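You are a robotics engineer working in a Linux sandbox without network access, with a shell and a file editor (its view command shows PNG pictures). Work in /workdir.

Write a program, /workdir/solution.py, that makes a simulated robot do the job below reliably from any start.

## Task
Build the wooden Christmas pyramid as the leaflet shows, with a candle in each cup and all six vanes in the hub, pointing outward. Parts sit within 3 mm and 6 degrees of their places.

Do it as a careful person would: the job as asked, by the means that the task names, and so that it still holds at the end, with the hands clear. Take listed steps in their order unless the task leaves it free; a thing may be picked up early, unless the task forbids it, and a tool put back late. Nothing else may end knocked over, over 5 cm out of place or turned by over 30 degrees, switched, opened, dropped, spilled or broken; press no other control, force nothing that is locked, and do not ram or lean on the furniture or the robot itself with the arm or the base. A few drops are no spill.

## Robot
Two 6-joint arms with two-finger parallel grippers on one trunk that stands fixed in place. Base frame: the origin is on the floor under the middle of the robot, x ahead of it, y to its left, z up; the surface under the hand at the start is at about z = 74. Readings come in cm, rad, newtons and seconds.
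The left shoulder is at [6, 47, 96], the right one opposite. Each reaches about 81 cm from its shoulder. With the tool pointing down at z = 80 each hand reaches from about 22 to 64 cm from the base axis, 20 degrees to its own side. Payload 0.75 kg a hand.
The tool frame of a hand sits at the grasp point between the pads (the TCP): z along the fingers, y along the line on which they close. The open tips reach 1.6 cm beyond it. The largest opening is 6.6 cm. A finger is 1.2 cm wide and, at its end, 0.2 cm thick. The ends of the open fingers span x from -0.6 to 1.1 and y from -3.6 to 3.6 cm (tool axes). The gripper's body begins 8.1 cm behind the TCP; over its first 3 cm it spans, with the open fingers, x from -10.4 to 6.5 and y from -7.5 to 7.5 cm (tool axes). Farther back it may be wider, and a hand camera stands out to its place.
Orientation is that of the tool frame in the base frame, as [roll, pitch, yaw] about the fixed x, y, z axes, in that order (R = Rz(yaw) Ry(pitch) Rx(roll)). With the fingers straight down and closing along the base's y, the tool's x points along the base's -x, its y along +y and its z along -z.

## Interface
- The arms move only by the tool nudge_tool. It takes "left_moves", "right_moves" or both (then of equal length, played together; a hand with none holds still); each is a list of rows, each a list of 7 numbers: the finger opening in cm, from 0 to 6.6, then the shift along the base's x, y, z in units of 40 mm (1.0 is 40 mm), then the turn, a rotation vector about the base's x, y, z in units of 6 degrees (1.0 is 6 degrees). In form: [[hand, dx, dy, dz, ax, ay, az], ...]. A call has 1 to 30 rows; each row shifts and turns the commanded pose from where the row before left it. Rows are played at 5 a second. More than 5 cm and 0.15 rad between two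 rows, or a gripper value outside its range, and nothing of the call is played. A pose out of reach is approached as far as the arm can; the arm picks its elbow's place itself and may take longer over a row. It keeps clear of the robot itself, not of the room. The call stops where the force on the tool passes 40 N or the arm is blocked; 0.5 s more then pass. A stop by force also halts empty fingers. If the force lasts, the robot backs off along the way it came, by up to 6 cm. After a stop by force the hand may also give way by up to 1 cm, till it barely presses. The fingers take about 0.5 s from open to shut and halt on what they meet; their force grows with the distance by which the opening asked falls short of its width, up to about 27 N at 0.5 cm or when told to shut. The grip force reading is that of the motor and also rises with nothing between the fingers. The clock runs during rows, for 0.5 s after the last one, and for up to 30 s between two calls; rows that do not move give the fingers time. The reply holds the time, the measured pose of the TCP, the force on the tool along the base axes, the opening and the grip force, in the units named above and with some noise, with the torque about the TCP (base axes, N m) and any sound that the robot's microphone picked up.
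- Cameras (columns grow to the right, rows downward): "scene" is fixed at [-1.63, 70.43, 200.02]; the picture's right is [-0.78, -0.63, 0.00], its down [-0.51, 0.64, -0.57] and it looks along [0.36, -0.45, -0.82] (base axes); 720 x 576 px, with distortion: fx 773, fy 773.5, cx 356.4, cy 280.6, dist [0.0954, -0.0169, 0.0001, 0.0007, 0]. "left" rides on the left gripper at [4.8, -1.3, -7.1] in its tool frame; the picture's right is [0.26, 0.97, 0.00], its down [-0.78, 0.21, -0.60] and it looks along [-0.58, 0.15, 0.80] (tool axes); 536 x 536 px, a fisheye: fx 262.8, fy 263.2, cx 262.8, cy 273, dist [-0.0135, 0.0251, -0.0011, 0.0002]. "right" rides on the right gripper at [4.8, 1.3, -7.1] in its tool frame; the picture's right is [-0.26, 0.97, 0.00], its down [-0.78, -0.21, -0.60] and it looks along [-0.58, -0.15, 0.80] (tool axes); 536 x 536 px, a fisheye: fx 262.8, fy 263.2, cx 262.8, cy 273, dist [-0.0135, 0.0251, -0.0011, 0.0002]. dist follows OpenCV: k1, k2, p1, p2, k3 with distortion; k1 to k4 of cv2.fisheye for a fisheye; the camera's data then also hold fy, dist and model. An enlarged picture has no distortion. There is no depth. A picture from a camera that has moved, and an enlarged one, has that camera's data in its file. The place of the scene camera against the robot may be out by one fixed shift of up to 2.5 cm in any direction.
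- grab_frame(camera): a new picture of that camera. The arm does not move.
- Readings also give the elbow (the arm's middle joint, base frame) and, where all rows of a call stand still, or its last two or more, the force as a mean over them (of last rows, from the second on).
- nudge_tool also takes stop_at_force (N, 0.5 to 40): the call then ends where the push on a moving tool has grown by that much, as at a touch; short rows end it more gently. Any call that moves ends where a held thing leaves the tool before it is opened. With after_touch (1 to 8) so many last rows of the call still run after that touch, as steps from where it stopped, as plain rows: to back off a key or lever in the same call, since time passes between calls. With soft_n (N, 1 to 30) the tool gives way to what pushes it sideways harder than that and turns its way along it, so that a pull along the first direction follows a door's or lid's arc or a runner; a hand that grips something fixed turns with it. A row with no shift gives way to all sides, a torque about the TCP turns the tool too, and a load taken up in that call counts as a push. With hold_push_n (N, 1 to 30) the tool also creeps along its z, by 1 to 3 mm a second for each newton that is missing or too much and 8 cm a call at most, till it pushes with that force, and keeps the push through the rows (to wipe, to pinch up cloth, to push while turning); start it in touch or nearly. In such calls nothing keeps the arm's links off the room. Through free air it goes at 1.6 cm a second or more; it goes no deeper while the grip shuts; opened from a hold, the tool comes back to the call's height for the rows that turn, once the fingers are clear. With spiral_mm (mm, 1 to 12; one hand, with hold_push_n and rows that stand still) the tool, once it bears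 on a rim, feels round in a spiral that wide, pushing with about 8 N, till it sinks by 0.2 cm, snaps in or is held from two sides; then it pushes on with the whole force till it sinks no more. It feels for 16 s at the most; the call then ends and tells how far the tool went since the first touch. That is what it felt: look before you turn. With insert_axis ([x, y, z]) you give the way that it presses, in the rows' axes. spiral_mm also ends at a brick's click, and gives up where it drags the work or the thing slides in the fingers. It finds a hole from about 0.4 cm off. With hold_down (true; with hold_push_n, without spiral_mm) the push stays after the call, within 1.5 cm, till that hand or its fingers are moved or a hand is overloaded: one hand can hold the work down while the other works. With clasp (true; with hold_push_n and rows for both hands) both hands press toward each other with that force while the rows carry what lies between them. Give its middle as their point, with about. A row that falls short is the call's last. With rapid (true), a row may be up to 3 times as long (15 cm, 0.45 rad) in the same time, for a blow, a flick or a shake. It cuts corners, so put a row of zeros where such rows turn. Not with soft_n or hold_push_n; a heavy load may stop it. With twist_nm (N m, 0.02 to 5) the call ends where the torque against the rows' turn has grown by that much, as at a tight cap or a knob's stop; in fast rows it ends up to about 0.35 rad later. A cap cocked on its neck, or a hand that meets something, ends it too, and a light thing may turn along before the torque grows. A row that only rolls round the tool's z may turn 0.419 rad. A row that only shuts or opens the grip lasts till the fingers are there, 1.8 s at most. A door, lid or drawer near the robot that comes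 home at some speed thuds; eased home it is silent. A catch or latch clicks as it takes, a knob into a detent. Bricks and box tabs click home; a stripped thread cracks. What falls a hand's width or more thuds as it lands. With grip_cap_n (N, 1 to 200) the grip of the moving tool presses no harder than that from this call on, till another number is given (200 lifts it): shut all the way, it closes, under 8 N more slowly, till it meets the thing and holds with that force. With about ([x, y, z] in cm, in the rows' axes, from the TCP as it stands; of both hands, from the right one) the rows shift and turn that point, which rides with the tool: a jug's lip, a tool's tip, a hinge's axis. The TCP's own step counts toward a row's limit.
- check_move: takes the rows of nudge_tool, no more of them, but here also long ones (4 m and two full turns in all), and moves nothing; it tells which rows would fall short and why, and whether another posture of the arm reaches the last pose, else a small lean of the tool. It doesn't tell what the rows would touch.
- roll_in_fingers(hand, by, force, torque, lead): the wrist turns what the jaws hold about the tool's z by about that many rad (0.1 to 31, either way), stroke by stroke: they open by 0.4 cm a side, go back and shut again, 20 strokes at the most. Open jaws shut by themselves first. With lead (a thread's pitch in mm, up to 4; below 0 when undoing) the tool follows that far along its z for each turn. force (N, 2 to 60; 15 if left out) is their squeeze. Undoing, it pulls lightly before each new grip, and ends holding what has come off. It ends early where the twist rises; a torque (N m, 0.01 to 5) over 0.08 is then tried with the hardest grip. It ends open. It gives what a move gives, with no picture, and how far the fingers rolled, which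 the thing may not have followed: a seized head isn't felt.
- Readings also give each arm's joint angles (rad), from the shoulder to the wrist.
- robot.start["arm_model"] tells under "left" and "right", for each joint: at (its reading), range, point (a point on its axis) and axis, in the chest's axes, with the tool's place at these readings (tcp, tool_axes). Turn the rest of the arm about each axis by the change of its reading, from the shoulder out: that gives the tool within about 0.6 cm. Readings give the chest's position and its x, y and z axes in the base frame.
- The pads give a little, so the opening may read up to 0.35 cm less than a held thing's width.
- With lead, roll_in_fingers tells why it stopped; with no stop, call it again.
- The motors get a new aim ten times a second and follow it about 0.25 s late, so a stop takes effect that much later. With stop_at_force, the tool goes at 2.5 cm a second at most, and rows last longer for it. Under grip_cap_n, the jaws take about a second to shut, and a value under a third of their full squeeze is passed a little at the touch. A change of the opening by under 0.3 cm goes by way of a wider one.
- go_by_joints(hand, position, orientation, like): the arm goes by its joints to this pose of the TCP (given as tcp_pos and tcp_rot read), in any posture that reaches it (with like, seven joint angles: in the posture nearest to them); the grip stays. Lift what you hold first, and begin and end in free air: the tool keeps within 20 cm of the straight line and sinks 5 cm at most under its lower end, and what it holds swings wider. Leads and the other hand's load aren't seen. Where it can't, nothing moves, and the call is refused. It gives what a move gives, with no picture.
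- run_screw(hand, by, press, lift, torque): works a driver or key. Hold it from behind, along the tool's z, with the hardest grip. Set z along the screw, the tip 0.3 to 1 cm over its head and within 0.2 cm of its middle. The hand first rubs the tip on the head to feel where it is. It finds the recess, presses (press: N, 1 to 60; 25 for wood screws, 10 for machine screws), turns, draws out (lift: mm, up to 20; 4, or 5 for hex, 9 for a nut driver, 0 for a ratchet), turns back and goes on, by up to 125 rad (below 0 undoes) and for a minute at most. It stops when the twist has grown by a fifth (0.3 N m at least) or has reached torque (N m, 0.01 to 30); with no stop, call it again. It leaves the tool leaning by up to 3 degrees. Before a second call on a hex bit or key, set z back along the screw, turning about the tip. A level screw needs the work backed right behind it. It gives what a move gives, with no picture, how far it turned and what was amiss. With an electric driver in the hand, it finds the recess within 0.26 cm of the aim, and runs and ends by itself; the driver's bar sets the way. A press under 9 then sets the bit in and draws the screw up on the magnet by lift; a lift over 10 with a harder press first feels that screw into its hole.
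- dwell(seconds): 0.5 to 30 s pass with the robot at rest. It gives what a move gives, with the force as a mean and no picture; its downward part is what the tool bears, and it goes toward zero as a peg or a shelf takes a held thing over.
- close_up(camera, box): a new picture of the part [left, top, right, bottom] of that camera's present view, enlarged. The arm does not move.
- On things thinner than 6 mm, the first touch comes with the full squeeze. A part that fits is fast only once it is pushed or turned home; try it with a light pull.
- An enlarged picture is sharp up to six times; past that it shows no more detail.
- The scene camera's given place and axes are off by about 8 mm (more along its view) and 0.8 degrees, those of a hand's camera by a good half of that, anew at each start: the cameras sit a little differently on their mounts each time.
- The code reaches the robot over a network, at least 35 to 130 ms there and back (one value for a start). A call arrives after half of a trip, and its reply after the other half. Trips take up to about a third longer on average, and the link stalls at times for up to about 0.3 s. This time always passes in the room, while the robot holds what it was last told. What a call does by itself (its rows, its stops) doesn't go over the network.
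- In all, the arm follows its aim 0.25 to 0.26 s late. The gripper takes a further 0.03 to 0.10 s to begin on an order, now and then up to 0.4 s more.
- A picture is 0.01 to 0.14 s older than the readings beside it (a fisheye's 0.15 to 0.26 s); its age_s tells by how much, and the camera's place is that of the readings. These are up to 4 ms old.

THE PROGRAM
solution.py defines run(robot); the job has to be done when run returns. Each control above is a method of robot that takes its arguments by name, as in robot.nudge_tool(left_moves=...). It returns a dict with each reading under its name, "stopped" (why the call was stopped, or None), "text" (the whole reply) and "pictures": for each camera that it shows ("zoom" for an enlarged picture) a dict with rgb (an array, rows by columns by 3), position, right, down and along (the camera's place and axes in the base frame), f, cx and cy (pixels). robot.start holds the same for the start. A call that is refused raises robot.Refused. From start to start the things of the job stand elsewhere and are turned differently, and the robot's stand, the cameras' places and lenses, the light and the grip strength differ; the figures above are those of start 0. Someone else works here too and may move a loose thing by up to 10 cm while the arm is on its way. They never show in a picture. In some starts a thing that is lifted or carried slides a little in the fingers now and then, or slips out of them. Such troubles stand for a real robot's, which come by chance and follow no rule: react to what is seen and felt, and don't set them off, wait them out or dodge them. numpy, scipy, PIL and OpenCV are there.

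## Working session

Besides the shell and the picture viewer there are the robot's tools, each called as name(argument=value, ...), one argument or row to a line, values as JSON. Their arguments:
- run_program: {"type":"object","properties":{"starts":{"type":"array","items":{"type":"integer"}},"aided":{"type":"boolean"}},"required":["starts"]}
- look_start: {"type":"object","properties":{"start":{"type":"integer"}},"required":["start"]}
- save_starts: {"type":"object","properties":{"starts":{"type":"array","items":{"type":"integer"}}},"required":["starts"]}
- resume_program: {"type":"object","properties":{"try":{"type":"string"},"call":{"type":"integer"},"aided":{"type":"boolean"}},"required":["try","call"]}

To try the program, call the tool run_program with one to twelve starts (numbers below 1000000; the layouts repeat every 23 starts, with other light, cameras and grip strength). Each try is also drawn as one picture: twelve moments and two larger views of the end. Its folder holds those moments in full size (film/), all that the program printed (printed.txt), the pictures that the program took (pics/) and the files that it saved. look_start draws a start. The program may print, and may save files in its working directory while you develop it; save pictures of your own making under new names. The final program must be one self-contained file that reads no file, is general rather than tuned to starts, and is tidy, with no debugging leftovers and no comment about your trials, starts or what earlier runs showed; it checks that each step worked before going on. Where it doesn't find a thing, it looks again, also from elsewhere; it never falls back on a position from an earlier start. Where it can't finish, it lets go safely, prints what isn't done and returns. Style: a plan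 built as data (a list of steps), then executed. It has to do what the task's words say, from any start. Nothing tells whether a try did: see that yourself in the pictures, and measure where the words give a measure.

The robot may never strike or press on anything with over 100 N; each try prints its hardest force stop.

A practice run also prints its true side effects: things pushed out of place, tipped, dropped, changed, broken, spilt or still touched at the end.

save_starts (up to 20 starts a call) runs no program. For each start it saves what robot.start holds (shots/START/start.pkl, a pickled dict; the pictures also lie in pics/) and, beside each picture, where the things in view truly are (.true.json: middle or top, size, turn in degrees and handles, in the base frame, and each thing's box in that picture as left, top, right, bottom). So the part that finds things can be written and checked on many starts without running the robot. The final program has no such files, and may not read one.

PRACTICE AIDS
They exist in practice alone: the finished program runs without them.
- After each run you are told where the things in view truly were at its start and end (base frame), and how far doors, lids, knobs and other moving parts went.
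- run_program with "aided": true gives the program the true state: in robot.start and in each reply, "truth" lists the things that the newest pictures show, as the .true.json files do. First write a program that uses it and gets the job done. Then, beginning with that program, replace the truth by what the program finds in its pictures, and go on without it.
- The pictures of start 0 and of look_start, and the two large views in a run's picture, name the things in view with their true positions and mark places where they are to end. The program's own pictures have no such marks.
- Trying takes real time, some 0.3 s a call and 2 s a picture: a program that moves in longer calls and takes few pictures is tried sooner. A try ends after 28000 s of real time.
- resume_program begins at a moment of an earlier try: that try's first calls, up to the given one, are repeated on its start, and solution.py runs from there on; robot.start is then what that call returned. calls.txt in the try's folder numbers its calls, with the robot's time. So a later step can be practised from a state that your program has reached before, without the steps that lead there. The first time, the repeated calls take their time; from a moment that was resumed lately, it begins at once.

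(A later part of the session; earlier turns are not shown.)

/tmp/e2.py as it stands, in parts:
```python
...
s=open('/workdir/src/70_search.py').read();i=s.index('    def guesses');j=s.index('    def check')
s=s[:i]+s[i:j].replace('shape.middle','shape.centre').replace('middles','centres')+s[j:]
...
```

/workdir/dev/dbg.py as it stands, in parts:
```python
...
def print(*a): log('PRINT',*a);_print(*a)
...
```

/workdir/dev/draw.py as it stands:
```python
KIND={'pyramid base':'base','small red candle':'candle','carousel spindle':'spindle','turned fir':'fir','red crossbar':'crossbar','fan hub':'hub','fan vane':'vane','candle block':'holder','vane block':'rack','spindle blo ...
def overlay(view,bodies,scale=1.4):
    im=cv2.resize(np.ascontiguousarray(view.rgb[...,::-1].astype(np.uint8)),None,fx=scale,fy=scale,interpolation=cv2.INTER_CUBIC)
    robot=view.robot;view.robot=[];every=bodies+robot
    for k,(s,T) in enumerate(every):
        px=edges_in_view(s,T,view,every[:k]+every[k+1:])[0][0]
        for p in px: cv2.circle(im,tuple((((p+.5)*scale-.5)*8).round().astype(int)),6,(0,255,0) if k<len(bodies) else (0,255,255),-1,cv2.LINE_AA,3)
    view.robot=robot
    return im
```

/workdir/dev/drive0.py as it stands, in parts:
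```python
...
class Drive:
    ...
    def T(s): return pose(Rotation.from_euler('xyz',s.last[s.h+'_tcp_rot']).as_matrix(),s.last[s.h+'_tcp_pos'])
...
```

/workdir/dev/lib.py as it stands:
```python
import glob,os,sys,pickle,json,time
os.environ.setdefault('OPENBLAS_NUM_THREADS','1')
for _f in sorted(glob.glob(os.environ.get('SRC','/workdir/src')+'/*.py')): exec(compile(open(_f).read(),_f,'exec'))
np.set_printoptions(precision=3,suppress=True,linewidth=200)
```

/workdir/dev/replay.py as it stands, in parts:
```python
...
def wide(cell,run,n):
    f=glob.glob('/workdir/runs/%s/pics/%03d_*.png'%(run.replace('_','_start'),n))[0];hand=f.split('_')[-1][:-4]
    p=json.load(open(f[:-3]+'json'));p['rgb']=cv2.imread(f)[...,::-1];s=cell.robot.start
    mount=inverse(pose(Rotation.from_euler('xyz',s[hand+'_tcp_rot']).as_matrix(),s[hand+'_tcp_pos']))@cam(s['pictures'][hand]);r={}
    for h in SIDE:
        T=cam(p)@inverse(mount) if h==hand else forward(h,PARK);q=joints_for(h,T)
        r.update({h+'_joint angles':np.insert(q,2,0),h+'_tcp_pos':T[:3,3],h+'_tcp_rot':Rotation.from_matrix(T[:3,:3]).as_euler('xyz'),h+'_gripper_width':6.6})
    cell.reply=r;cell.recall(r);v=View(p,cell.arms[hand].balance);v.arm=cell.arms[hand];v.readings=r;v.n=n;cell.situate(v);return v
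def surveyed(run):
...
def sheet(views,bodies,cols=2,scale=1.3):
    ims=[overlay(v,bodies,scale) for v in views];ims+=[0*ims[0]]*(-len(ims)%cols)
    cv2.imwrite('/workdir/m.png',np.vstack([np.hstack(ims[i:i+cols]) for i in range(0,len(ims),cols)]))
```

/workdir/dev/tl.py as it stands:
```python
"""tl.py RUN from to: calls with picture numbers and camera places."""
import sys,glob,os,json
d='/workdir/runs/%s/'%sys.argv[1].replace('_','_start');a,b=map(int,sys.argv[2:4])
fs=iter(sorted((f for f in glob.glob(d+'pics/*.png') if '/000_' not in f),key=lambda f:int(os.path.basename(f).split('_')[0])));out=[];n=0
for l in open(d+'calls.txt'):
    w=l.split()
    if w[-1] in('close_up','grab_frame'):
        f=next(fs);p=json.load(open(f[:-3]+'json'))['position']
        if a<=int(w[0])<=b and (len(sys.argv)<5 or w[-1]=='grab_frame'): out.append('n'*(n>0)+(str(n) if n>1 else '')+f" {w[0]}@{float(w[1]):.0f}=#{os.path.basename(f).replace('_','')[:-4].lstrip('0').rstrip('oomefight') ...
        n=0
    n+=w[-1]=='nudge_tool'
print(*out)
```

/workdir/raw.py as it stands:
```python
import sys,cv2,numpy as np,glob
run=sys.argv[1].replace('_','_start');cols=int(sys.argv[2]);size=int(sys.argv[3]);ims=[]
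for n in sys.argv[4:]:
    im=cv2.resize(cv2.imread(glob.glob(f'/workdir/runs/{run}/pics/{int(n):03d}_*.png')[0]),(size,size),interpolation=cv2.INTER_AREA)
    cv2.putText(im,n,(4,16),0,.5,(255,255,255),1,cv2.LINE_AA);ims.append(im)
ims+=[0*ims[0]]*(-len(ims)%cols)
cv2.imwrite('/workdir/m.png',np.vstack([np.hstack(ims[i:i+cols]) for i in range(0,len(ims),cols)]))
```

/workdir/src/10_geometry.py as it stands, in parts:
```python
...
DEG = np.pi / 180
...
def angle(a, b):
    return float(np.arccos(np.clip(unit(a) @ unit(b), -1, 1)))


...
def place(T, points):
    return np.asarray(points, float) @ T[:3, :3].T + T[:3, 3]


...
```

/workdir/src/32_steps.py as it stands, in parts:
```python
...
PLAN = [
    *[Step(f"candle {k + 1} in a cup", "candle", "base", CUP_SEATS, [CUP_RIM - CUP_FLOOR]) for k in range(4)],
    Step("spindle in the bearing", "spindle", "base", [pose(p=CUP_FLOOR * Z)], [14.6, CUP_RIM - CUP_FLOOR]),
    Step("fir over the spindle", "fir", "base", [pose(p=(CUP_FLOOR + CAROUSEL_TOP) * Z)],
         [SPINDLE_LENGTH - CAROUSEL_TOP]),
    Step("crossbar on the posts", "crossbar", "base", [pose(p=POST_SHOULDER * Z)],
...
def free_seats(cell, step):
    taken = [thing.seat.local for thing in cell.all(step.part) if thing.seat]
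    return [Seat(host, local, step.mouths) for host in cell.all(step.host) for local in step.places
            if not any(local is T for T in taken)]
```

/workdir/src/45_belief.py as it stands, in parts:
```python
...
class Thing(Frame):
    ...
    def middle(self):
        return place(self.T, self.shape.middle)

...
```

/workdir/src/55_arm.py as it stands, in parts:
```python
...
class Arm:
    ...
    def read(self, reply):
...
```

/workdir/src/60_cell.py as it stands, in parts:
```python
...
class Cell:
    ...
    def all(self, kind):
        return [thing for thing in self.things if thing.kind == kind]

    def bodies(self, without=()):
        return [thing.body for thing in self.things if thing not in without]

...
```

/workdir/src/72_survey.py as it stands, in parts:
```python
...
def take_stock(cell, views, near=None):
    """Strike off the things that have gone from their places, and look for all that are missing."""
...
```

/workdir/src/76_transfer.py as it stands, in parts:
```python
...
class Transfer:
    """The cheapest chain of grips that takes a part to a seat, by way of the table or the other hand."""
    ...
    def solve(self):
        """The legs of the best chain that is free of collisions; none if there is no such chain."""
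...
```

```bash
cd /workdir; python3 raw.py 058_558 4 380 306 312 316 321 325 328 331 334 344 349 353 357; python3 dev/tl.py 058_558 265 350; cat src/76_transfer.py; sed -n 1,125p src/80_skills.py
```

```text
n 265@400=#301z(50,57,98) n3 270@407=#306z(51,57,100) n3 275@420=#312l(33,16,96) n2 279@434=#316l(54,40,95) n2 283@444=#321l(40,1,93) n2 287@457=#325l(39,43,89) n 290@464=#328z(53,35,92)  292@466=#331l(53,35,92) n 295@469=#334z(57,35,84) n8 305@487=#344l(51,47,99) n2 309@497=#349l(48,10,105) n2 313@506=#353l(45,53,87) n2 317@517=#357l(60,24,100) n2 321@530=#362l(59,48,97) n2 325@540=#366l(58,25,100) n2 329@553=#370l(31,14,90) n3 334@570=#376l(54,63,94) n2 338@585=#380l(60,45,94) n2 342@595=#385l(55,23,99) n2 346@607=#389l(32,27,86) n2 350@619=#393l(55,56,86)
# ---------------------------------------------------------------- from where a part is to its seat

Leg = namedtuple("Leg", "action arm grip tool target")
LIFT = 3.5
ON_TABLE, IN_AIR = ([26, -45, TABLE], [58, 45, TABLE]), ([28, -22, 83], [50, 22, 100])


def free_spots(cell, thing, low, high, margin, count):
    """Random points in a box, if possible with that margin to the other things and well inside the table's edge."""
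    spots = RANDOM.uniform(low, high, (20 * count, 3))
    rooms = [shape.beyond(unplace(T, spots)) for shape, T in cell.bodies([thing])]
    rooms += [norm(spots - snag, axis=1) - 6 for snag in cell.snags] + [cell.inland(spots) - max(7 - margin, 1)]
    return spots[np.argsort(-np.min(rooms, axis=0, initial=margin), kind="stable")[:count]]


class Transfer:
    """The cheapest chain of grips that takes a part to a seat, by way of the table or the other hand."""

    def __init__(self, cell, thing, seats):
        self.cell, self.thing, self.seats, self.found = cell, thing, seats, {}
        self.holds = [(arm, grip) for arm in cell.arms.values() for grip in GRIPS[thing.kind]]
        if thing.grip:
            self.holds.append((thing.parent, thing.grip._replace(T=inverse(thing.local))))
        fellows = cell.all("vane") if thing.kind == "vane" else [thing]
        self.spaces = {(arm, seating): Space(arm, fellows if seating else [thing], False)
                       for arm in cell.arms.values() for seating in (False, True)}
        self.turns, self.skewed = SYMMETRIES[thing.kind], np.array([is_turned(grip.skew) for _, grip in self.holds])
        self.own = np.array([grip.cost + sum(1.5 for hand, T in thing.failures if hand is arm and apart(T, grip.T) < 7)
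                             for arm, grip in self.holds])
        self.places = {"pick": [thing.T], "seat": [seat.T for seat in seats]}
        self.lifts = {"pick": LIFT, "lay": LIFT, "pass": 0, "seat": seats[0].mouths[0] + 1}
        self.options = {action: self.strains(action, places) for action, places in self.places.items()}
        self.options["seat"] += [[1.5 * bool(seat.spin) + 0.5 * abs(seat.spin)] for seat in seats]
        self.costs = {"pick": self.options["pick"].min((1, 2)) + self.own,
                      "seat": self.options["seat"].min((1, 2)) + [grip.seating for _, grip in self.holds]}
        if thing.parent or apart(thing.T, on_table(thing.shape, thing.T, 1)) > 3:
            self.costs["pick"][self.skewed] = np.inf
        if thing.grip:
            self.costs["pick"] = np.r_[np.full(len(self.holds) - 1, np.inf), 0]
            self.costs["seat"][-1] += self.own[-1] - thing.grip.cost
            self.found["pick", (len(self.holds) - 1,)], self.own[-1] = None, np.inf

    def tools(self, action, grip, places):
        """The tool's pose for each place and symmetry of the part."""
        extra = {"pick": grip.skew, "lay": grip.slant}.get(action, np.eye(4))
        tools = np.array(places)[:, None] @ (self.turns @ grip.T @ extra)
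        if action == "lay":
            tools[..., 2, 3] -= headroom([(self.thing.shape, tools[0, 0] @ inverse(grip.T))])
        return tools

    def strains(self, action, places):
        """For each hold, place and symmetry: the worst strain at the grip, behind it and above it."""
        rows, lift = [], self.lifts[action]
        for arm, grip in self.holds:
            tools = self.tools(action, grip, places)
            poses = [tools, tools @ pose(p=-STANDOFF * Z)] + ([pose(p=lift * Z) @ tools] if lift else [])
            rows.append(strain(arm.hand, np.array(poses)).max(0))
        return np.array(rows, np.float32)

    def add_stopovers(self):
        """Free places on the table and in the air where the grip can be changed."""
        cell, thing, shape = self.cell, self.thing, self.thing.shape
        few, rest = len(self.turns) > 2, shape.rests[0]
        radius = norm((place(rest, shape.corners) - place(rest, shape.middle))[:, :2], axis=1).max()
        rest = shifted(rest, -place(rest, shape.middle) * [1, 1, 0])
        self.places["lay"] = [pose(about_z(RANDOM.uniform(0, 2 * np.pi)), spot * [1, 1, 0]) @ rest for spot in
                              free_spots(cell, thing, *ON_TABLE, radius + 2.5, 70 if few else 200)]
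        self.places["pass"] = [pose(Rotation.from_quat(RANDOM.normal(size=4)).as_matrix(), spot) @ pose(p=-shape.middle)
                               for spot in free_spots(cell, thing, *IN_AIR, radius + 3, 60 if few else 700)]
        self.options.update({action: self.strains(action, self.places[action]) for action in ("lay", "pass")})
        self.options["again"] = self.strains("pick", self.places["lay"])
        stands = thing.kind != "spindle"
        for action, then, price in (("lay", "again", 2.0 if stands else np.inf), ("pass", "pass", 2.5)):
            giving, taking = self.options[action].min(2), self.options[then].min(2)
            self.costs[action] = np.array([(row + taking).min(1) for row in giving]) + self.own + price
        hands = np.array([arm.hand for arm, _ in self.holds])
        points = np.array([place(grip.T, [PINCH, -9 * Z]) for _, grip in self.holds])
        roomy = np.any([(norm(place(T, points) - points[:, None], axis=3) > [2.1, 10]).all(2) for T in self.turns], 0)
        self.costs["pass"][(hands == hands[:, None]) | ~roomy | self.skewed] = np.inf

    def squeeze(self, action, arm, grip, tool):
        """The cost of coming near other things while gripping or letting go there."""
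        path, room = [(backed(tool, d), grip.gape) for d in (0, 1.5, STANDOFF)], 1.0 if self.lifts[action] else 3.0
        wanted = room
        for T, opening in path + [(shifted(tool, z * Z), grip.width) for z in np.arange(self.lifts[action], 1, -2.5)]:
            room = self.spaces[arm, action == "seat"].room(T, opening, limit=room)
            if room < 0.08 + (wanted - 1) / 2:
                return np.inf
        return 2 * (1 - room / wanted) ** 2

    def best(self, action, hold, places, strains):
        """The cheapest of a hold's options at these places, as cost and leg."""
        (arm, grip), best = self.holds[hold], (np.inf, None)
        tools = self.tools(action, grip, places)
        for m, s in zip(*np.unravel_index(np.argsort(strains, axis=None), strains.shape)):
            if strains[m, s] < best[0] - 0.1:
                cost = strains[m, s] + self.squeeze(action, arm, grip, tools[m, s])
                if cost < best[0]:
                    best = cost, Leg(action, arm, grip, tools[m, s], self.seats[m] if action == "seat" else None)
        return best

    def examine(self, action, holds):
        """Check one link of a chain for collisions; give what that adds to its cost, and its leg."""
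        first, places = self.options[action][holds[0]], self.places[action]
        if len(holds) == 1:
            cost, leg = self.best(action, holds[0], places, first)
            return cost - first.min(), leg
        second, (other, grip) = self.options["again" if action == "lay" else action][holds[1]], self.holds[holds[1]]
        both, best, then = first.min(1) + second.min(1), (np.inf, None), "pick" if action == "lay" else action
        for m in np.argsort(both)[:12]:
            if both[m] < best[0] - 1:
                cost, leg = self.best(action, holds[0], places[m:m + 1], first[m:m + 1])
                strains = second[m] + cost
                for s in np.flatnonzero(np.isfinite(strains)) if action == "pass" else ():
                    taker = arm_bodies(other.hand, places[m] @ self.turns[s] @ grip.T, grip.gape)
                    room = clearance(arm_bodies(leg.arm.hand, leg.tool, leg.grip.gape), taker, 2.5)
                    strains[s] += 2.5 - room if room > 1.0 else np.inf
                    if room < 0 and len(self.turns) == 1:
                        return np.inf, None
                cost, taking = self.best(then, holds[1], places[m:m + 1], strains[None])
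                if cost < best[0]:
                    best = cost, leg._replace(target=taking)
        return best[0] - both.min(), best[1]

    def seating(self):
        """The easiest grip at the seat, as cost and leg."""
        best, costs = (np.inf, None), self.costs["seat"]
        for k in np.argsort(costs):
            if costs[k] < best[0] - 0.1:
                extra, leg = self.examine("seat", (k,))
                best = min(best, (costs[k] + extra, leg), key=lambda option: option[0])
        return best

    def cheapest(self):
        """The cost and the links of the cheapest chain with two stopovers at the most."""
        totals, chains = self.costs["pick"], [[("pick", (k,))] for k in range(len(self.holds))]
        actions, best = [action for action in ("lay", "pass") if action in self.costs], (np.inf, [])
        for _ in range(3 if actions else 1):
            k = int((totals + self.costs["seat"]).argmin())
            best = min(best, (totals[k] + self.costs["seat"][k], chains[k] + [("seat", (k,))]), key=lambda v: v[0])
            if actions:
                onward = np.vstack([totals[:, None] + self.costs[action] for action in actions])
                ways, origins = np.divmod(onward.argmin(0), len(totals))
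                totals = onward.min(0)
                chains = [chains[i] + [(actions[w], (int(i), k))] for k, (w, i) in enumerate(zip(ways, origins))]
        return best

    def solve(self):
        """The legs of the best chain that is free of collisions; none if there is no such chain."""
        for _ in range(600):
            cost, chain = self.cheapest()
            link = next((link for link in chain[-1:] + chain if link not in self.found), None)
            if cost > 3.5 and "lay" not in self.costs:
                self.add_stopovers()
            elif link:
                extra, self.found[link] = self.examine(*link)
                self.costs[link[0]][link[1]] += extra
            else:
                return [self.found[link] for link in chain if self.found[link]]
        return []


# ---------------------------------------------------------------- handling parts

EMPTY = 0.05


def lookout(arm, goal):
    """A pose within reach a little above or behind the goal, with a roomy way between the two."""
    space, load, inward = Space(arm), arm.cargo, unit(shoulder(arm.hand) - goal[:3, 3]) * [1, 1, 0]

    def awkwardness(above):
        way = [blend(goal, above, share) for share in (0.3, 0.6, 1)]
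        return strain(arm.hand, np.array(way)).max() / 3 - sum(space.room(T, arm.opening, load, 3.0) for T in way)

    for length, nearer in ((9, 0), (9, 0.4), (9, 0.8), (5, 0.8)):
        ways = [unit(Z - back * goal[:3, 2] + nearer * inward) for back in (0.6, 0, 2, 9)]
        above = min((shifted(goal, length * way) for way in ways), key=awkwardness)
        if awkwardness(above) < np.inf:
            return above
    return goal


def approach(arm, goal, thing):
    """Come down to a pose near a thing, with a look on the way whether it is still there."""
    if apart(arm.T, goal) > 12:
        travel(arm, lookout(arm, goal))
        check_place(arm, thing)
        glance(arm)
    travel(arm, goal)


def close_on(arm, grip, thing, hold, skewed=False):
    """Close the jaws on a thing; hold is the tool's pose in the thing's axes."""
    arm.opening = grip.gape
    thing.failures.append((arm, grip.T))
    approach(arm, backed(thing.T @ hold), thing)
    sight([arm], [thing])
    if norm(arm.miss(backed(thing.T @ hold))) > 1.5 or apart(arm.T, backed(thing.T @ hold)) > 9:
        raise Setback(f"the {thing.kind} has moved")
    arm.glide(backed(thing.T @ hold, 2.2))
    sight([arm], [thing])
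    arm.glide(thing.T @ hold, 0.5, False)
    arm.settle(thing.T @ hold, 0.1)
    thing.handled = thing.shape.portable
    for opening, rise in ((1.35, 0), (0.95, 0.2), (0.55, 0.4), (0.15, 0.5)) if skewed else ():
        arm.opening = grip.width + opening
        with suppress(Setback):
            arm.glide(shifted(thing.T @ hold, rise * (thing.kind == "vane") * Z), free=False)
    arm.jaws(0)
    if arm.width < EMPTY or not skewed and abs(arm.width + 0.13 - grip.width) > 0.4:
        let_go(arm, grip.gape)
        sight([arm], [thing], jolt=2.0)
        raise Setback(f"the jaws missed the {thing.kind}")
    thing.failures.pop()


def grasp(leg, thing, hold):
    arm, grip = leg.arm, leg.grip
    skewed = leg.action == "pick" and is_turned(grip.skew)
    close_on(arm, grip, thing, hold, skewed)
    thing.put(arm, arm.T @ inverse(grip.T if skewed else hold), np.array([0.15, 0.06, 0.15]) * (1 + 2 * skewed),
              np.array([0.02, 0.04, 0.02]) * (1 + 3 * skewed), arm.T @ pose(p=PINCH))
    thing.grip, thing.seat = grip, None


def let_go(arm, gape):
    """Ease off, open the jaws and draw back."""
    arm.follow([arm.T], False)
    arm.jaws(arm.width + 0.5)
    arm.opening = max(arm.opening, gape)
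    arm.glide(backed(arm.T), 0.7)


def lift_clear(arm, least):
    """Raise the held part until it is free of whatever it was in or on."""
    thing = arm.held
    for height in np.arange(least, SPINDLE_LENGTH, 0.5):
        body = [(thing.shape, shifted(thing.T, height * Z))]
        if min(clearance(body, arm.cell.bodies([thing]), 1.0), headroom(body)) > 0.6:
            if height:
                arm.glide(shifted(arm.T, height * Z), 0.5)
            return


def unwedge(arm, block, lean):
    """Lean the held vane towards its block's middle, so that the block's weight cannot wedge the tab in the slot."""
    vane = arm.held
    leaning = vane.T @ pose(turn(-X * np.copysign(lean, unplace(vane.T, block.middle)[1])))
    arm.glide(shifted(leaning, 0.2 * Z) @ inverse(vane.local), 0.5, False)


def hangs_on(arm, block, hole):
    """Whether a block has come up with the vane that was in this hole; if it seems so, the other hand looks too."""
    cell, vane = arm.cell, arm.held
    points = place(vane.T, 6 * ring(8) - 2 * Z)
    doubt = block.doubt([0.1, 0.1, 0.3], [0.06, 0.03, 0.03], block.T @ hole)
    hanging = shifted(vane.T, -0.3 * Z) @ inverse(hole)
    found = fit(block.shape, hanging, doubt, [cell.picture(arm, points)], cell.bodies([block]))
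    if not found or found.quality < GOOD_FIT or unplace(found.T @ hole, vane.T[:3, 3])[2] > 1.1:
        return False
    watching = go_and_watch(arm.partner, points, distance=(20, 45))
    return not watching or (cell.track(block, cell.picture(arm.partner, points), 1.0) or 0) < GOOD_FIT


def pick(leg, thing):
    """Take a part up; a vane that brings its block along is put back."""
    arm, block, hole = leg.arm, thing.kind == "vane" and thing.parent, thing.local
    park(arm.partner)
    grasp(leg, thing, inverse(thing.T) @ leg.tool)
    start = arm.T
    if block:
        unwedge(arm, block, min(4 + 2 * len(thing.failures), 8) * DEG)
    lift_clear(arm, LIFT + arm.miss(start)[2])
    sight([arm], [thing])
    if block and hangs_on(arm, block, hole):
        lower(arm, lambda h: shifted(start, h * Z), lambda: -arm.miss(start)[2], 0.2, 0.6)
        thing.grip, thing.failures = None, thing.failures + [(arm, leg.grip.T)]
        thing.put(block, block.T @ hole, 0.1, 0.03, thing.T)
        let_go(arm, leg.grip.gape)
        sight([arm], [block, thing], jolt=2.0)
        raise Setback(f"the {thing.kind} binds in the {block.kind}")


def hand_over(leg, thing):
    hold = inverse(leg.tool @ thing.local) @ leg.target.tool
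    park(leg.arm.partner)
```

View /workdir/m.png

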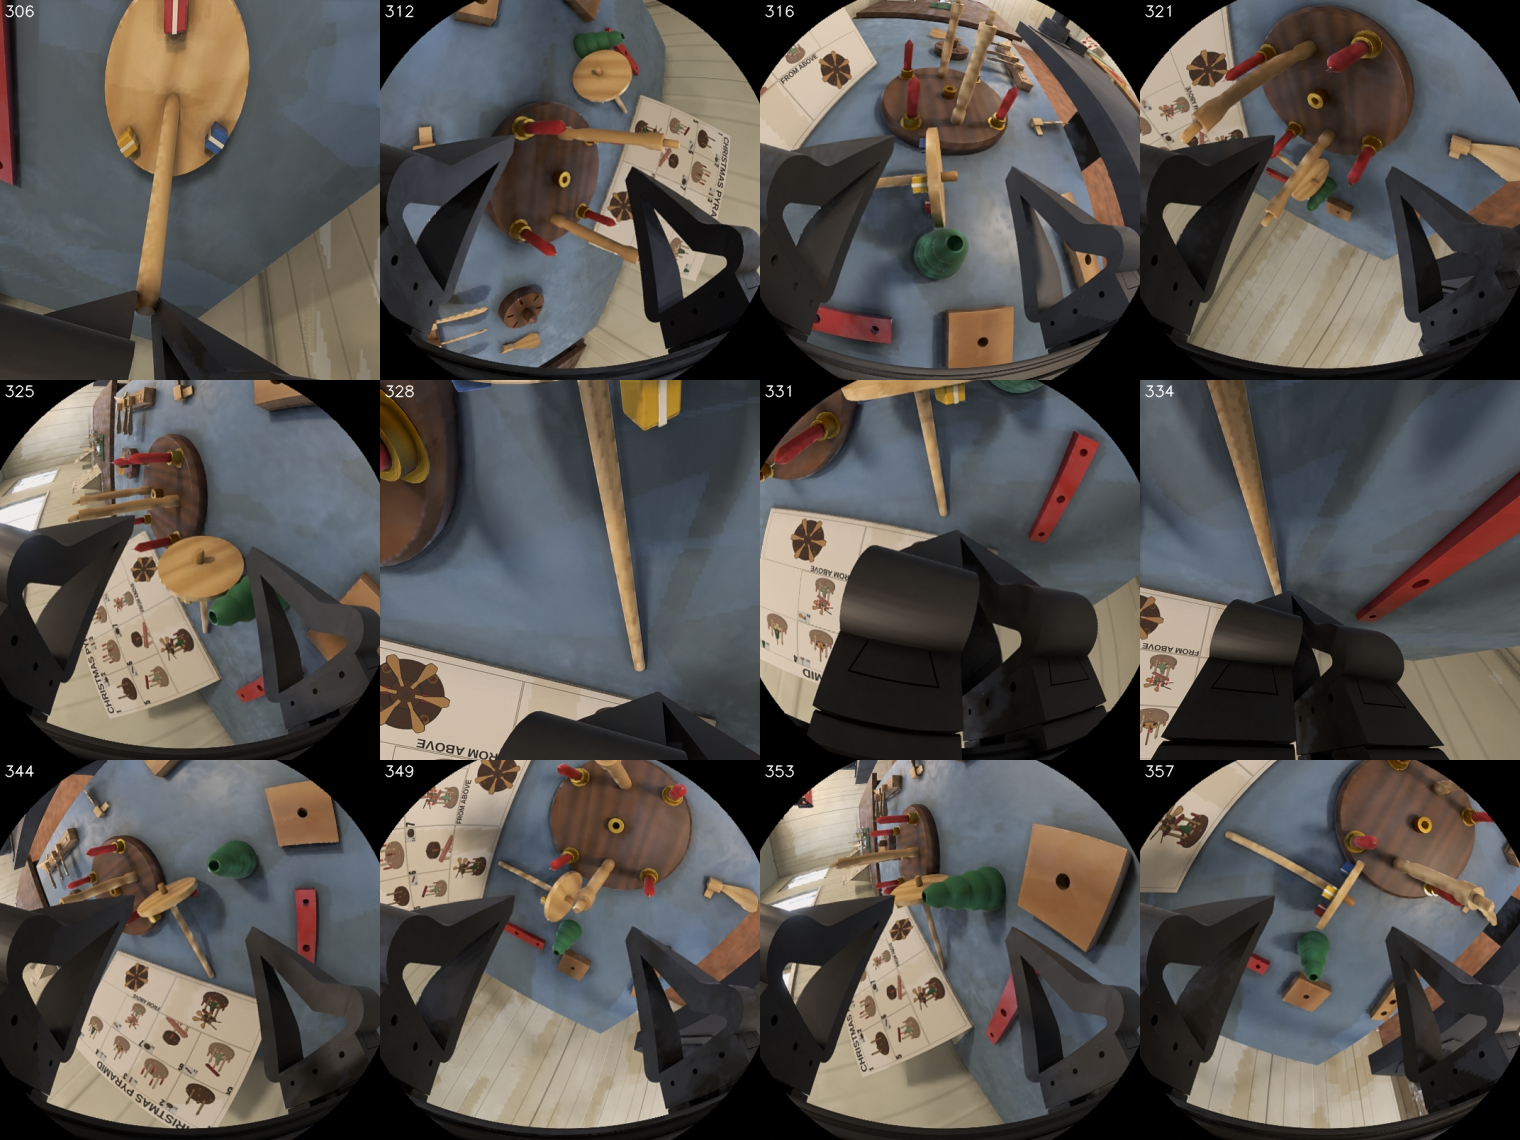

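```bash
cd /workdir; cat src/85_shove.py src/74_grips.py; sed -n 1,60p src/65_route.py; cat src/37_body.py
```

```text
# ---------------------------------------------------------------- bringing things into reach

def reach(point):
    return min(norm((point - shoulder(hand))[:2]) for hand in SIDE)


def plan_shove(cell, movers, point, motion, length):
    """An arm and its tool poses that come down behind a point of the first mover and push it along; or None.

    The motion gives the movers' displacement for each share of the way, which is so many cm long.
    Where the arm can't reach behind a loose part, the fingertips come down on its far edge and drag it.
    """
    lead, step, tilts, options = 28, 0.25, np.arange(70) * DEG, []
    track = [place(motion(k * step / length), point) for k in range(-lead, int(length / step) + 1)]
    before, after = [thing.body for thing in movers], [(movers[0].shape, motion(1) @ movers[0].T)]

    def easiest(hand, spot):
        x, y, _ = spot - shoulder(hand)
        heading = about_z(np.arctan2(y, x))
        tools = np.array([pose(heading @ about_y(np.pi - tilt), spot) for tilt in tilts]) @ pose(p=-FINGERTIP)
        costs = strain(hand, np.array([tools, pose(p=LIFT * Z) @ tools]), -0.02).max(0) + tilts ** 2
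        costs -= slack(joints_for(hand, tools))
        return tools[costs.argmin()], costs.min()

    def last_clear(tools, bodies, margin):
        clear = (k for k in reversed(range(len(tools))) if clearance(finger_bodies(tools[k], 0), bodies, 1) > margin)
        return next(clear, 0)

    for arm in cell.arms.values():
        tools, costs = zip(*(easiest(arm.hand, spot) for spot in track))
        first, last = last_clear(tools[:lead], before, 0.45), last_clear(tools, after, 0)
        space = Space(arm, movers, False)
        if not movers[0].seat:
            first = max(first, np.isfinite(costs).argmax())
        if not arm.held and 0 < first < last and all(space.room(T, 0) > 0.1 for T in tools[first:last:3]):
            stroke = [*tools[first:last:2], tools[last], tools[last], tools[max(last - 3, first)]]
            options.append((max(costs[first:]), arm, stroke))
    return next((option[1:] for option in sorted(options, key=lambda option: option[0]) if option[0] < np.inf), None)


def shove(arm, tools, thing):
    park(arm.partner)
    arm.opening, expected = 0.0, thing.T
    approach(arm, shifted(tools[0], LIFT * Z), thing)
    sight([arm], [thing])
    if apart(expected, thing.T) > 2:
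        raise Setback(f"the {thing.kind} has moved")
    arm.glide(shifted(tools[0], 1.3 * Z), 0.6)
    clear = lower(arm, lambda h: shifted(tools[0], h * Z), lambda: -arm.miss(tools[0])[2], 0.2, 0.35)
    arm.follow([shifted(T, 0 if clear else (-arm.miss(tools[0])[2] - 0.3) * Z) for T in tools], False)
    arm.glide(shifted(tools[-1], LIFT * Z), 0.6)


def turned_seats(seats):
    """For each arm, the free slot that the least turn of the hub would bring to face it."""
    def facing(seat, hand):
        x, y, _ = unplace(seat.T, shoulder(hand)) + SLOTS[0][:3, 3]
        return seat._replace(spin=np.arctan2(y, x))

    nearest = [min((facing(seat, hand) for seat in seats), key=lambda seat: abs(seat.spin)) for hand in SIDE]
    return [seat for seat in nearest if abs(seat.spin) > 15 * DEG]


def turn_hub(cell, hub, spin):
    """Turn the hub by pushing against the neck of a vane that is in it."""
    def motion(share):
        return pose(about_z(share * spin), hub.middle) @ pose(p=-hub.middle)

    vanes = [vane for vane in cell.all("vane") if vane.seat]
    for vane in sorted(vanes, key=lambda vane: reach(place(motion(0.5), vane.middle))):
        plan = plan_shove(cell, [vane, *vanes], place(vane.T, [3.8, 0, -0.5]), motion, 7.2 * abs(spin))
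        if plan:
            shove(*plan, vane)
            hub.local = hub.local @ pose(about_z(spin))
            hub.loosen(0, [0.02, 0.02, 0.08], hub.T)
            sight(plan[:1], [vane, hub], np.vstack([place(thing.T, thing.shape.corners) for thing in (vane, hub)]))
            return
    raise Setback("no way to turn the hub")


def rake(cell, thing):
    """Push a part for which there is no grip to where it lies nearer and freer."""
    others, options = cell.bodies([thing]), []

    def room(shift):
        return clearance([(thing.shape, shifted(thing.T, shift))], others, 3.0)

    for shift in ring(40) * RANDOM.uniform(3, 9, (40, 1)):
        goal = thing.middle + shift
        if cell.inland(goal) > 8 and all(room(share * shift) > min(room(0), 0.3) - 0.1 for share in shares(1, 0.15)):
            options.append((max(reach(goal) - 50, 0) - room(shift), shift))
    point = np.r_[thing.middle[:2], TABLE + max(headroom([thing.body]), 0) + 0.6]
    for _, shift in sorted(options, key=lambda option: option[0]):
        plan = plan_shove(cell, [thing], point, lambda share: pose(p=share * shift), norm(shift))
        if plan:
            shove(*plan, thing)
            thing.lay(shifted(thing.T, shift), 1.0)
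            look_for(cell, thing)
            return
    raise Lost(thing)


def dragged(T, cup, shift):
    """The base's pose once its middle has been drawn by a shift; it swings round behind the cup that is pulled."""
    for _ in range(8):
        T = pose(about_z(np.cross(T[:3, :3] @ cup, shift / 8)[2] / BASE_RADIUS ** 2) @ T[:3, :3], T[:3, 3] + shift / 8)
    return T


def plan_slide(cell, cup, goal):
    """An arm, a grip and a hold on this cup with which the base can be drawn to the goal; or None."""
    base, options = cell.all("base")[0], []
    for arm, grip, T in product(cell.arms.values(), GRIPS["base"], SYMMETRIES["candle"]):
        hold = pose(p=cup) @ T @ grip.T
        tools = np.array([backed(at @ hold, distance) for at in (base.T, goal) for distance in (0, STANDOFF)])
        options.append((strain(arm.hand, tools).max() + grip.cost, arm, grip, hold, tools))
    for cost, arm, grip, hold, tools in sorted(options, key=lambda option: option[0]):
        space = Space(arm, partner=False)
        if cost < np.inf and not arm.held and all(space.room(T, grip.gape) > need for T, need in zip(tools, (0.15, 2))):
            return arm, grip, hold, goal
    return None


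def easier_stand(cell, part, choices, gain):
    """A short slide of the base that eases the hardest of the choices of seats by that gain; or None.

    Slides towards the robot come first; any other one has to be worth a surcharge.
    """
    base = cell.all("base")[0]
    here, others = base.T, [thing.body for thing in cell.things if base not in thing.stack]

    def cost(T):
        base.local = T
        worst = max(Transfer(cell, part, seats).seating()[0] for seats in choices)
        base.local = here
        return min(worst, 6 + reach(T[:3, 3]) / 2)

    least, best = cost(here) - gain - base.nudges, None
    slides = [*product((4.0, 8, 12), (180, 140, 220), [0]), *RANDOM.uniform([1, 0, 2.5], [12, 360, 2.5], (120, 3))]
    for (distance, heading, surcharge), cup in product(slides, CUPS):
        T = dragged(here, cup, gap(here, base.origin)[0] * [1, 1, 0] + distance * about_z(heading * DEG)[:, 0])
        price = surcharge + 0.3 * max(distance - 4.0, 0) + 0.02 * max(reach(place(here, cup)) - 55, 0)
        way = [(base.shape, blend(here, T, share)) for share in (0.3, 0.6, 1)]
        if least > price + 0.8 and cell.inland(T[:3, 3]) > 13 and clearance(way, others, 1.0) > 0.8:
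            price += cost(T)
            plan = price < least and plan_slide(cell, cup, T)
            least, best = (price, plan) if plan else (least, best)
    return best


def slide_base(arm, grip, hold, goal):
    """Draw the base to a pose, aiming past it by as much as the soft joints give."""
    base, beyond = arm.cell.all("base")[0], np.zeros(3)
    park(arm.partner)
    close_on(arm, grip, base, hold)
    hold = inverse(base.T) @ arm.T
    base.nudges += 1
    try:
        for _ in range(4):
            if norm(arm.miss(goal @ hold)) > 0.35:
                arm.glide(shifted(goal @ hold, beyond), 0.3, False)
                beyond += 0.8 * arm.miss(goal @ hold) * [1, 1, 0]
    finally:
        base.lay(arm.T @ inverse(hold), 0.3)
        base.loosen(0, 0.1 * Z, pose(p=place(arm.T, PINCH)))
    let_go(arm, grip.gape)
    sight([arm], [base], jolt=2.0)


# ---------------------------------------------------------------- grips

Grip = namedtuple("Grip", "T skew slant width gape cost seating")
STANDOFF, CARRY_ONLY = 4.5, np.inf


def fan(point, closing, along, tilts, width, cost=0.0, seating=0.0, skew=0 * X, gape=None, slant=0 * X):
    """Grips at one point of a part: the tool's pose in the part's axes, tilted about the closing line.

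    On the table the jaws may come at the part turned by a skew (degrees), so that closing turns it into line,
    and may set it down turned further by a slant, from which it rolls to rest.
    """
    grips = []
    for tilt in tilts:
        z = turn(closing * tilt * DEG) @ along
        for y in (closing, -closing):
            R = np.c_[np.cross(y, z), y, z]
            T, *turned = (pose(turn(v * DEG) @ R, point) @ pose(p=-PINCH) for v in (0 * X, skew, skew + slant))
            grips.append(Grip(T, *inverse(T) @ turned, width, gape or width + 1.6, cost + (tilt / 110) ** 2, seating))
    return grips


def vane_grips():
    """A vane is seated by its block; by its blade or its tab it can only be carried."""
    _, across, face = BLADE[:3, :3].T
    grips = fan([0.2, 0, 1.0], Y, -Z, range(-10, 51, 10), 1.2, slant=35 * X)
    grips += fan([0.2, 0, 1.0], Y, -Z, (-30, -20), 1.2, 0, CARRY_ONLY, slant=35 * X)
    for way in (-1, 1):
        grips += fan(place(BLADE, [6.6, 0.7 * way, 0]), -way * face, -way * across, range(-40, 81, 20), 0.26,
                     0, CARRY_ONLY)
    for skew in (22, 44, 62):
        grips += fan(place(BLADE, [6.6, -0.7, 0]), face, across, range(-40, 41, 20), 0.26,
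                     (skew / 40) ** 2, CARRY_ONLY, -skew * X, 2.2 + skew / 35)
    grips += fan(place(BLADE, [7.35, 0, 0]), across, -face, range(-40, 41, 20), 4.2, 1.5, CARRY_ONLY, slant=25 * X)
    grips += fan(-1.2 * Z, Y, Z, range(-50, 51, 25), 0.36, 1, CARRY_ONLY)
    return grips + fan(-1.2 * Z, X, Z, range(-60, 61, 30), 1.4, 2, CARRY_ONLY)


def crossbar_grips():
    grips = fan([2.5, 0, 0.85], Y, -Z, range(0, 73, 12), 2.6) + fan([5, 0, 0.85], Y, -Z, range(36, 73, 12), 2.6, 1)
    for way in (-1, 1):
        grips += fan([3.2, 0, 0.6], Z, way * Y, range(-40, 41, 20), 1.2, 1)
        for skew, gape in ((25, 5.2), (46, WIDE)):
            grips += fan([1, 0, 0.85], Y, -Z, range(30, 71, 20), 2.6, skew / 15, CARRY_ONLY, way * skew * Z, gape)
    return grips


def make_grips():
    """Round parts are held near their tops; lower grips serve to take them up when they have fallen over."""
    candle = fan(5.4 * Z, Y, -Z, range(0, 91, 10), 1.4) + fan(2.2 * Z, Y, -Z, range(60, 136, 25), 1.4, 3, CARRY_ONLY)
    fir = fan(6.55 * Z, Y, -Z, range(30, 91, 10), 2.6) + fan(4.55 * Z, Y, -Z, range(0, 91, 15), 3.6, 0.2)
    fir += fan(2.45 * Z, Y, -Z, range(60, 136, 25), 4.4, 3, CARRY_ONLY)
    return dict(
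        base=fan(3.15 * Z, Y, -Z, range(0, 61, 20), 2.1),
        spindle=fan(17.5 * Z, Y, -Z, range(0, 76, 15), 1.0) + fan(12.5 * Z, Y, -Z, range(45, 91, 15), 1.0),
        hub=fan(3.7 * Z, Y, -Z, range(0, 71, 14), 2.2) + fan([3.0, 0, 1.1], Z, -X, range(-50, 51, 25), 2.2, 6),
        candle=candle, fir=fir, crossbar=crossbar_grips(), vane=vane_grips())


GRIPS = make_grips()
SYMMETRIES = {kind: np.array([pose(about_z(2 * np.pi * k / count)) for k in range(count)])
              for kind, count in dict(candle=24, spindle=24, fir=24, hub=24, crossbar=2, vane=1).items()}


def backed(T, distance=STANDOFF):
    return shifted(T, -distance * T[:3, 2])


def strain(hand, T, least=0.04):
    """How awkward tool poses are for the arm; infinite where it can't take them."""
    q = joints_for(hand, T)
    spare = slack(q)
    cost = 3 * ramp(spare, 0.35, 0.04) ** 2 + 0.1 * q[..., 3] ** 2 + 0.02 * q[..., 5] ** 2
    return np.where(spare > least, cost, np.inf)


# ---------------------------------------------------------------- ways through free air

class Space:
    """The room that the things, the table and the rest of the robot leave to one arm and its load."""

    def __init__(self, arm, without=(), partner=True):
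        self.hand = arm.hand
        self.obstacles = [thing.body for thing in arm.cell.kit if thing not in (arm.held, *without)]
        self.obstacles += arm.partner.bodies if partner else []

    def room(self, T, opening, load=None, limit=5.0):
        *ends, forearm, upper_arm = ([(load[0], T @ load[1])] if load else []) + arm_bodies(self.hand, T, opening)
        corners = np.vstack([place(at, shape.corners) for shape, at in ends + [forearm]])
        limit = min(limit, corners[:, 2].min() - TABLE, (corners[:, ::2] - BEAM_CORNER).max(1).min())
        return clearance([upper_arm], ends, clearance(ends + [forearm], self.obstacles, limit))


def apart(A, B):
    return norm(A[:3, 3] - B[:3, 3]) + 11 * norm(A[:3, :3] - B[:3, :3])


def swing(hand, a, b, step):
    """Tool poses about a step apart, as the joints turn evenly from a to b."""
    coarse = [forward(hand, q) for q in np.linspace(a, b, 5)]
    count = int(sum(map(apart, coarse, coarse[1:])) / step) + 1
    return [forward(hand, q) for q in np.linspace(a, b, count + 1)[1:]]


def find_route(arm, goal, narrows=0.0):
    """Postures between which the arm can swing freely to the goal, or None.

    The way may be about as tight as its ends are for so many cm of narrows, and has to widen from there on.
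    """
    hand, space, load, width = arm.hand, Space(arm), arm.cargo, max(arm.width, arm.opening)
    ends = [(T, space.room(T, width, load)) for T in (arm.T, goal)]
    ends = [(T, min(0.7 * room, room - 0.1) - 0.015 * narrows) for T, room in ends]

    def passable(a, b):
        poses, k = swing(hand, a, b, 1.0), 0
        while k < len(poses):
            room = space.room(poses[k], width, load, 7.0)
            need = min(2.5, *(least + 0.12 * max(norm(poses[k][:3, 3] - T[:3, 3]) - narrows, 0) for T, least in ends))
            if room < need:
                return False
            k += max(1, int(room - need + 1))
        return True

    def straightened(route):
        onward = next((k for k in reversed(range(2, len(route))) if passable(route[0], route[k])), 1)
        return route[:1] + straightened(route[onward:]) if route else []

    def edging_out(T):
        """The roomiest of some short steps that lead up and towards the shoulder."""
        out = unit(shoulder(hand) + 30 * Z - T[:3, 3])
        steps = 2.5 * unit(out + RANDOM.normal(0, 0.8, (12, 3)))
        return max(steps, key=lambda step: space.room(shifted(T, step), width, load, 3.0) + 0.25 * step @ out)

    trees = [[[joints_for(hand, T)]] for T, _ in ends]
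    if passable(trees[0][0][0], trees[1][0][0]):
        return trees[0][0] + trees[1][0]
# ---------------------------------------------------------------- the robot's body

PINCH, FINGERTIP = np.array([0.33, 0, 1.3]), np.array([0.36, 0, 1.6])
WIDE = 6.6


def make_finger(side):
    """A finger in the tool's axes, with the jaws shut."""
    def corner(x, z, outer):
        return np.array([x, side * (0.02 + 0.097 * (1.5 - z) + outer * (0.2 + 0.348 * (1.5 - z))), z])

    finger = Shape()
    blade = [(2.0, -4.3), (0.87, 1.6), (-0.14, 1.6), (-2.5, -5.0)]
    faces = unit([[0, -side, -0.097], [0, side, 0.445]])
    for a, b in zip(blade, blade[1:]):
        for outer, face in enumerate(faces):
            finger.line(corner(*a, outer), corner(*b, outer), face, unit([b[1] - a[1], 0, a[0] - b[0]]), BLACK)
    root = [(2.0, -4.3), (3.0, -4.9), (3.2, -5.8), (2.6, -8.1), (-2.6, -8.1), (-2.5, -5.0)]
    for outline in (blade, root):
        finger.hulls.append(np.array([corner(*a, outer) for a in outline for outer in (0, 1)]))
        finger.cover(finger.hulls[-1], faces[0], BLACK)
    return finger.done()


def make_palm(side):
    palm = Shape().box([-2.5, -7.8, -10.7], [2.4, 7.8, -7.2], BLACK).box([-3.5, -3.4, -22], [3, 3.4, -10], BLACK)
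    palm.box([-11, -2.8, -15], [-3, 2.8, -10], BLACK)
    return palm.box([2, 1.3 * side - 1.4, -9.5], [6.8, 1.3 * side + 1.4, -6.6], BLACK).done()


FINGERS = {side: make_finger(side) for side in (-1, 1)}
PALMS = {hand: make_palm(side) for hand, side in SIDE.items()}
LINK = Shape().turned([(3.2, -3), (3.2, FORE + 2)], BLACK).done()
BEAM_CORNER = np.array([17.0, 86.0])
MOUNTS = {hand: pose(about_z(side * 14.8 * DEG) @ about_y(-36.6 * DEG) @ about_z(90 * DEG), [4.82, 1.29 * side, -7.11])
          for hand, side in SIDE.items()}


def finger_bodies(T, opening):
    return [(FINGERS[side], shifted(T, T[:3, 1] * side * opening / 2)) for side in (-1, 1)]


def arm_bodies(hand, T, opening):
    """Fingers, palm, forearm and upper arm, each as (shape, pose)."""
    _, joints, axes = chain(hand, joints_for(hand, T))
    bodies = finger_bodies(T, opening) + [(PALMS[hand], T)]
    for k in (2, 1):
        along = unit(joints[k + 1] - joints[k])
        bodies.append((LINK, pose(np.c_[np.cross(axes[1], along), axes[1], along], joints[k])))
    return bodies


def clearance(movers, others, limit):
    """The least distance between two lists of bodies, up to the limit."""
    if not others:
        return limit
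    middles = np.array([place(T, shape.middle) for shape, T in others])
    radii = np.array([shape.radius for shape, _ in others])
    for shape, T in movers:
        for k in np.flatnonzero(shape.beyond(unplace(T, middles)) < radii + limit):
            other, between = others[k][0], inverse(others[k][1]) @ T
            limit = other.distance(place(between, shape.cloud), limit)
            limit = shape.distance(unplace(between, other.cloud), limit)
    return limit


def headroom(bodies):
    return min((shape.corners @ T[2, :3]).min() + T[2, 3] for shape, T in bodies) - TABLE


def concealed(bodies, eye, points):
    """Which points the bodies hide from the eye."""
    hidden = np.zeros(len(points), bool)
    rays = unit(points - eye)
    for shape, T in bodies:
        to = place(T, shape.middle) - eye
        if len(points) and to @ to - max((rays @ to).max(), 0) ** 2 < (shape.radius + 0.1) ** 2:
            hidden |= shape.hides(unplace(T, eye), unplace(T, points), 0.08 if shape.colour == BLACK else 0.02)
    return hidden
```

```bash
cd /workdir; cat > /tmp/r3.py <<'E'
exec(open('/workdir/dev/replay.py').read())
run='058_558';t0=time.time();cell,V=surveyed(run);print(time.time()-t0,[t.kind for t in cell.kit if not t.found])
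for st in PLAN[:4]:
    t=next(t for t in cell.all('candle') if not t.seat);s=free_seats(cell,st)[0];t.parent,t.local,t.seat=s.host,s.local,s
sp=cell.all('spindle')[0];sp.handled=True
def state(ns):
    sp.found=False;views=[wide(cell,run,n) for n in ns]
    take_stock(cell,views,np.array([55,30,75.]));print(ns,sp.found,sp.middle,place(sp.T,np.array([0,0,19.8])),angle(sp.T[:3,2],Z)/DEG,[t.kind for t in cell.kit if not t.found],flush=True)
    return views
E
cat > /tmp/r4.py <<'E'
exec(open('/tmp/r3.py').read())
for ns in [(312,316,321,325),(344,349,353,357),(362,366,370,376)]:
    views=state(ns)
    t0=time.time();tr=Transfer(cell,sp,free_seats(cell,PLAN[4]));raw=tr.costs['pick'].copy();legs=tr.solve();print([l.action+l.arm.hand for l in legs],time.time()-t0)
    print('reachable picks',np.isfinite(raw).sum(),'after',np.isfinite(tr.costs['pick']).sum())
for t in cell.things: print(t.kind,t.middle.round(1))
sheet(views,cell.bodies())
E
python3 /tmp/r4.py
```

```text
11.571782112121582 []
(312, 316, 321, 325) True [60.452 31.031 76.814] [70.052 31.671 74.479] 103.6437152168982 []
[] 0.16294550895690918
reachable picks 0 after 0
(344, 349, 353, 357) True [62.159 27.664 76.812] [71.768 28.246 74.5  ] 103.501695284676 []
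[] 0.16306543350219727
reachable picks 0 after 0
(362, 366, 370, 376) True [62.191 27.676 76.811] [71.795 28.234 74.474] 103.65245157775702 []
[] 0.16765928268432617
reachable picks 0 after 0
base [51.2 13.  83. ]
leaflet [80.9 17.6 87.2]
fir [51.9 37.1 78. ]
crossbar [64.6 45.4 74.6]
spindle [62.2 27.7 76.8]
rack [ 31.8 -14.2  75.3]
holder [31.1 37.3 75. ]
candle [43.5 18.1 79.7]
candle [46.1  5.3 79.7]
candle [58.8  7.8 79.7]
candle [56.3 20.6 79.7]
hub [ 50.  -12.   76.6]
stand [47.6 46.7 75. ]
vane [ 36.1 -21.8  76.6]
vane [ 36.2 -11.8  76.5]
vane [36.3 -6.8 76.6]
vane [ 51.5 -26.1  75.1]
vane [29.3 12.8 75.1]
vane [ 27.7 -31.9  75.1]
```

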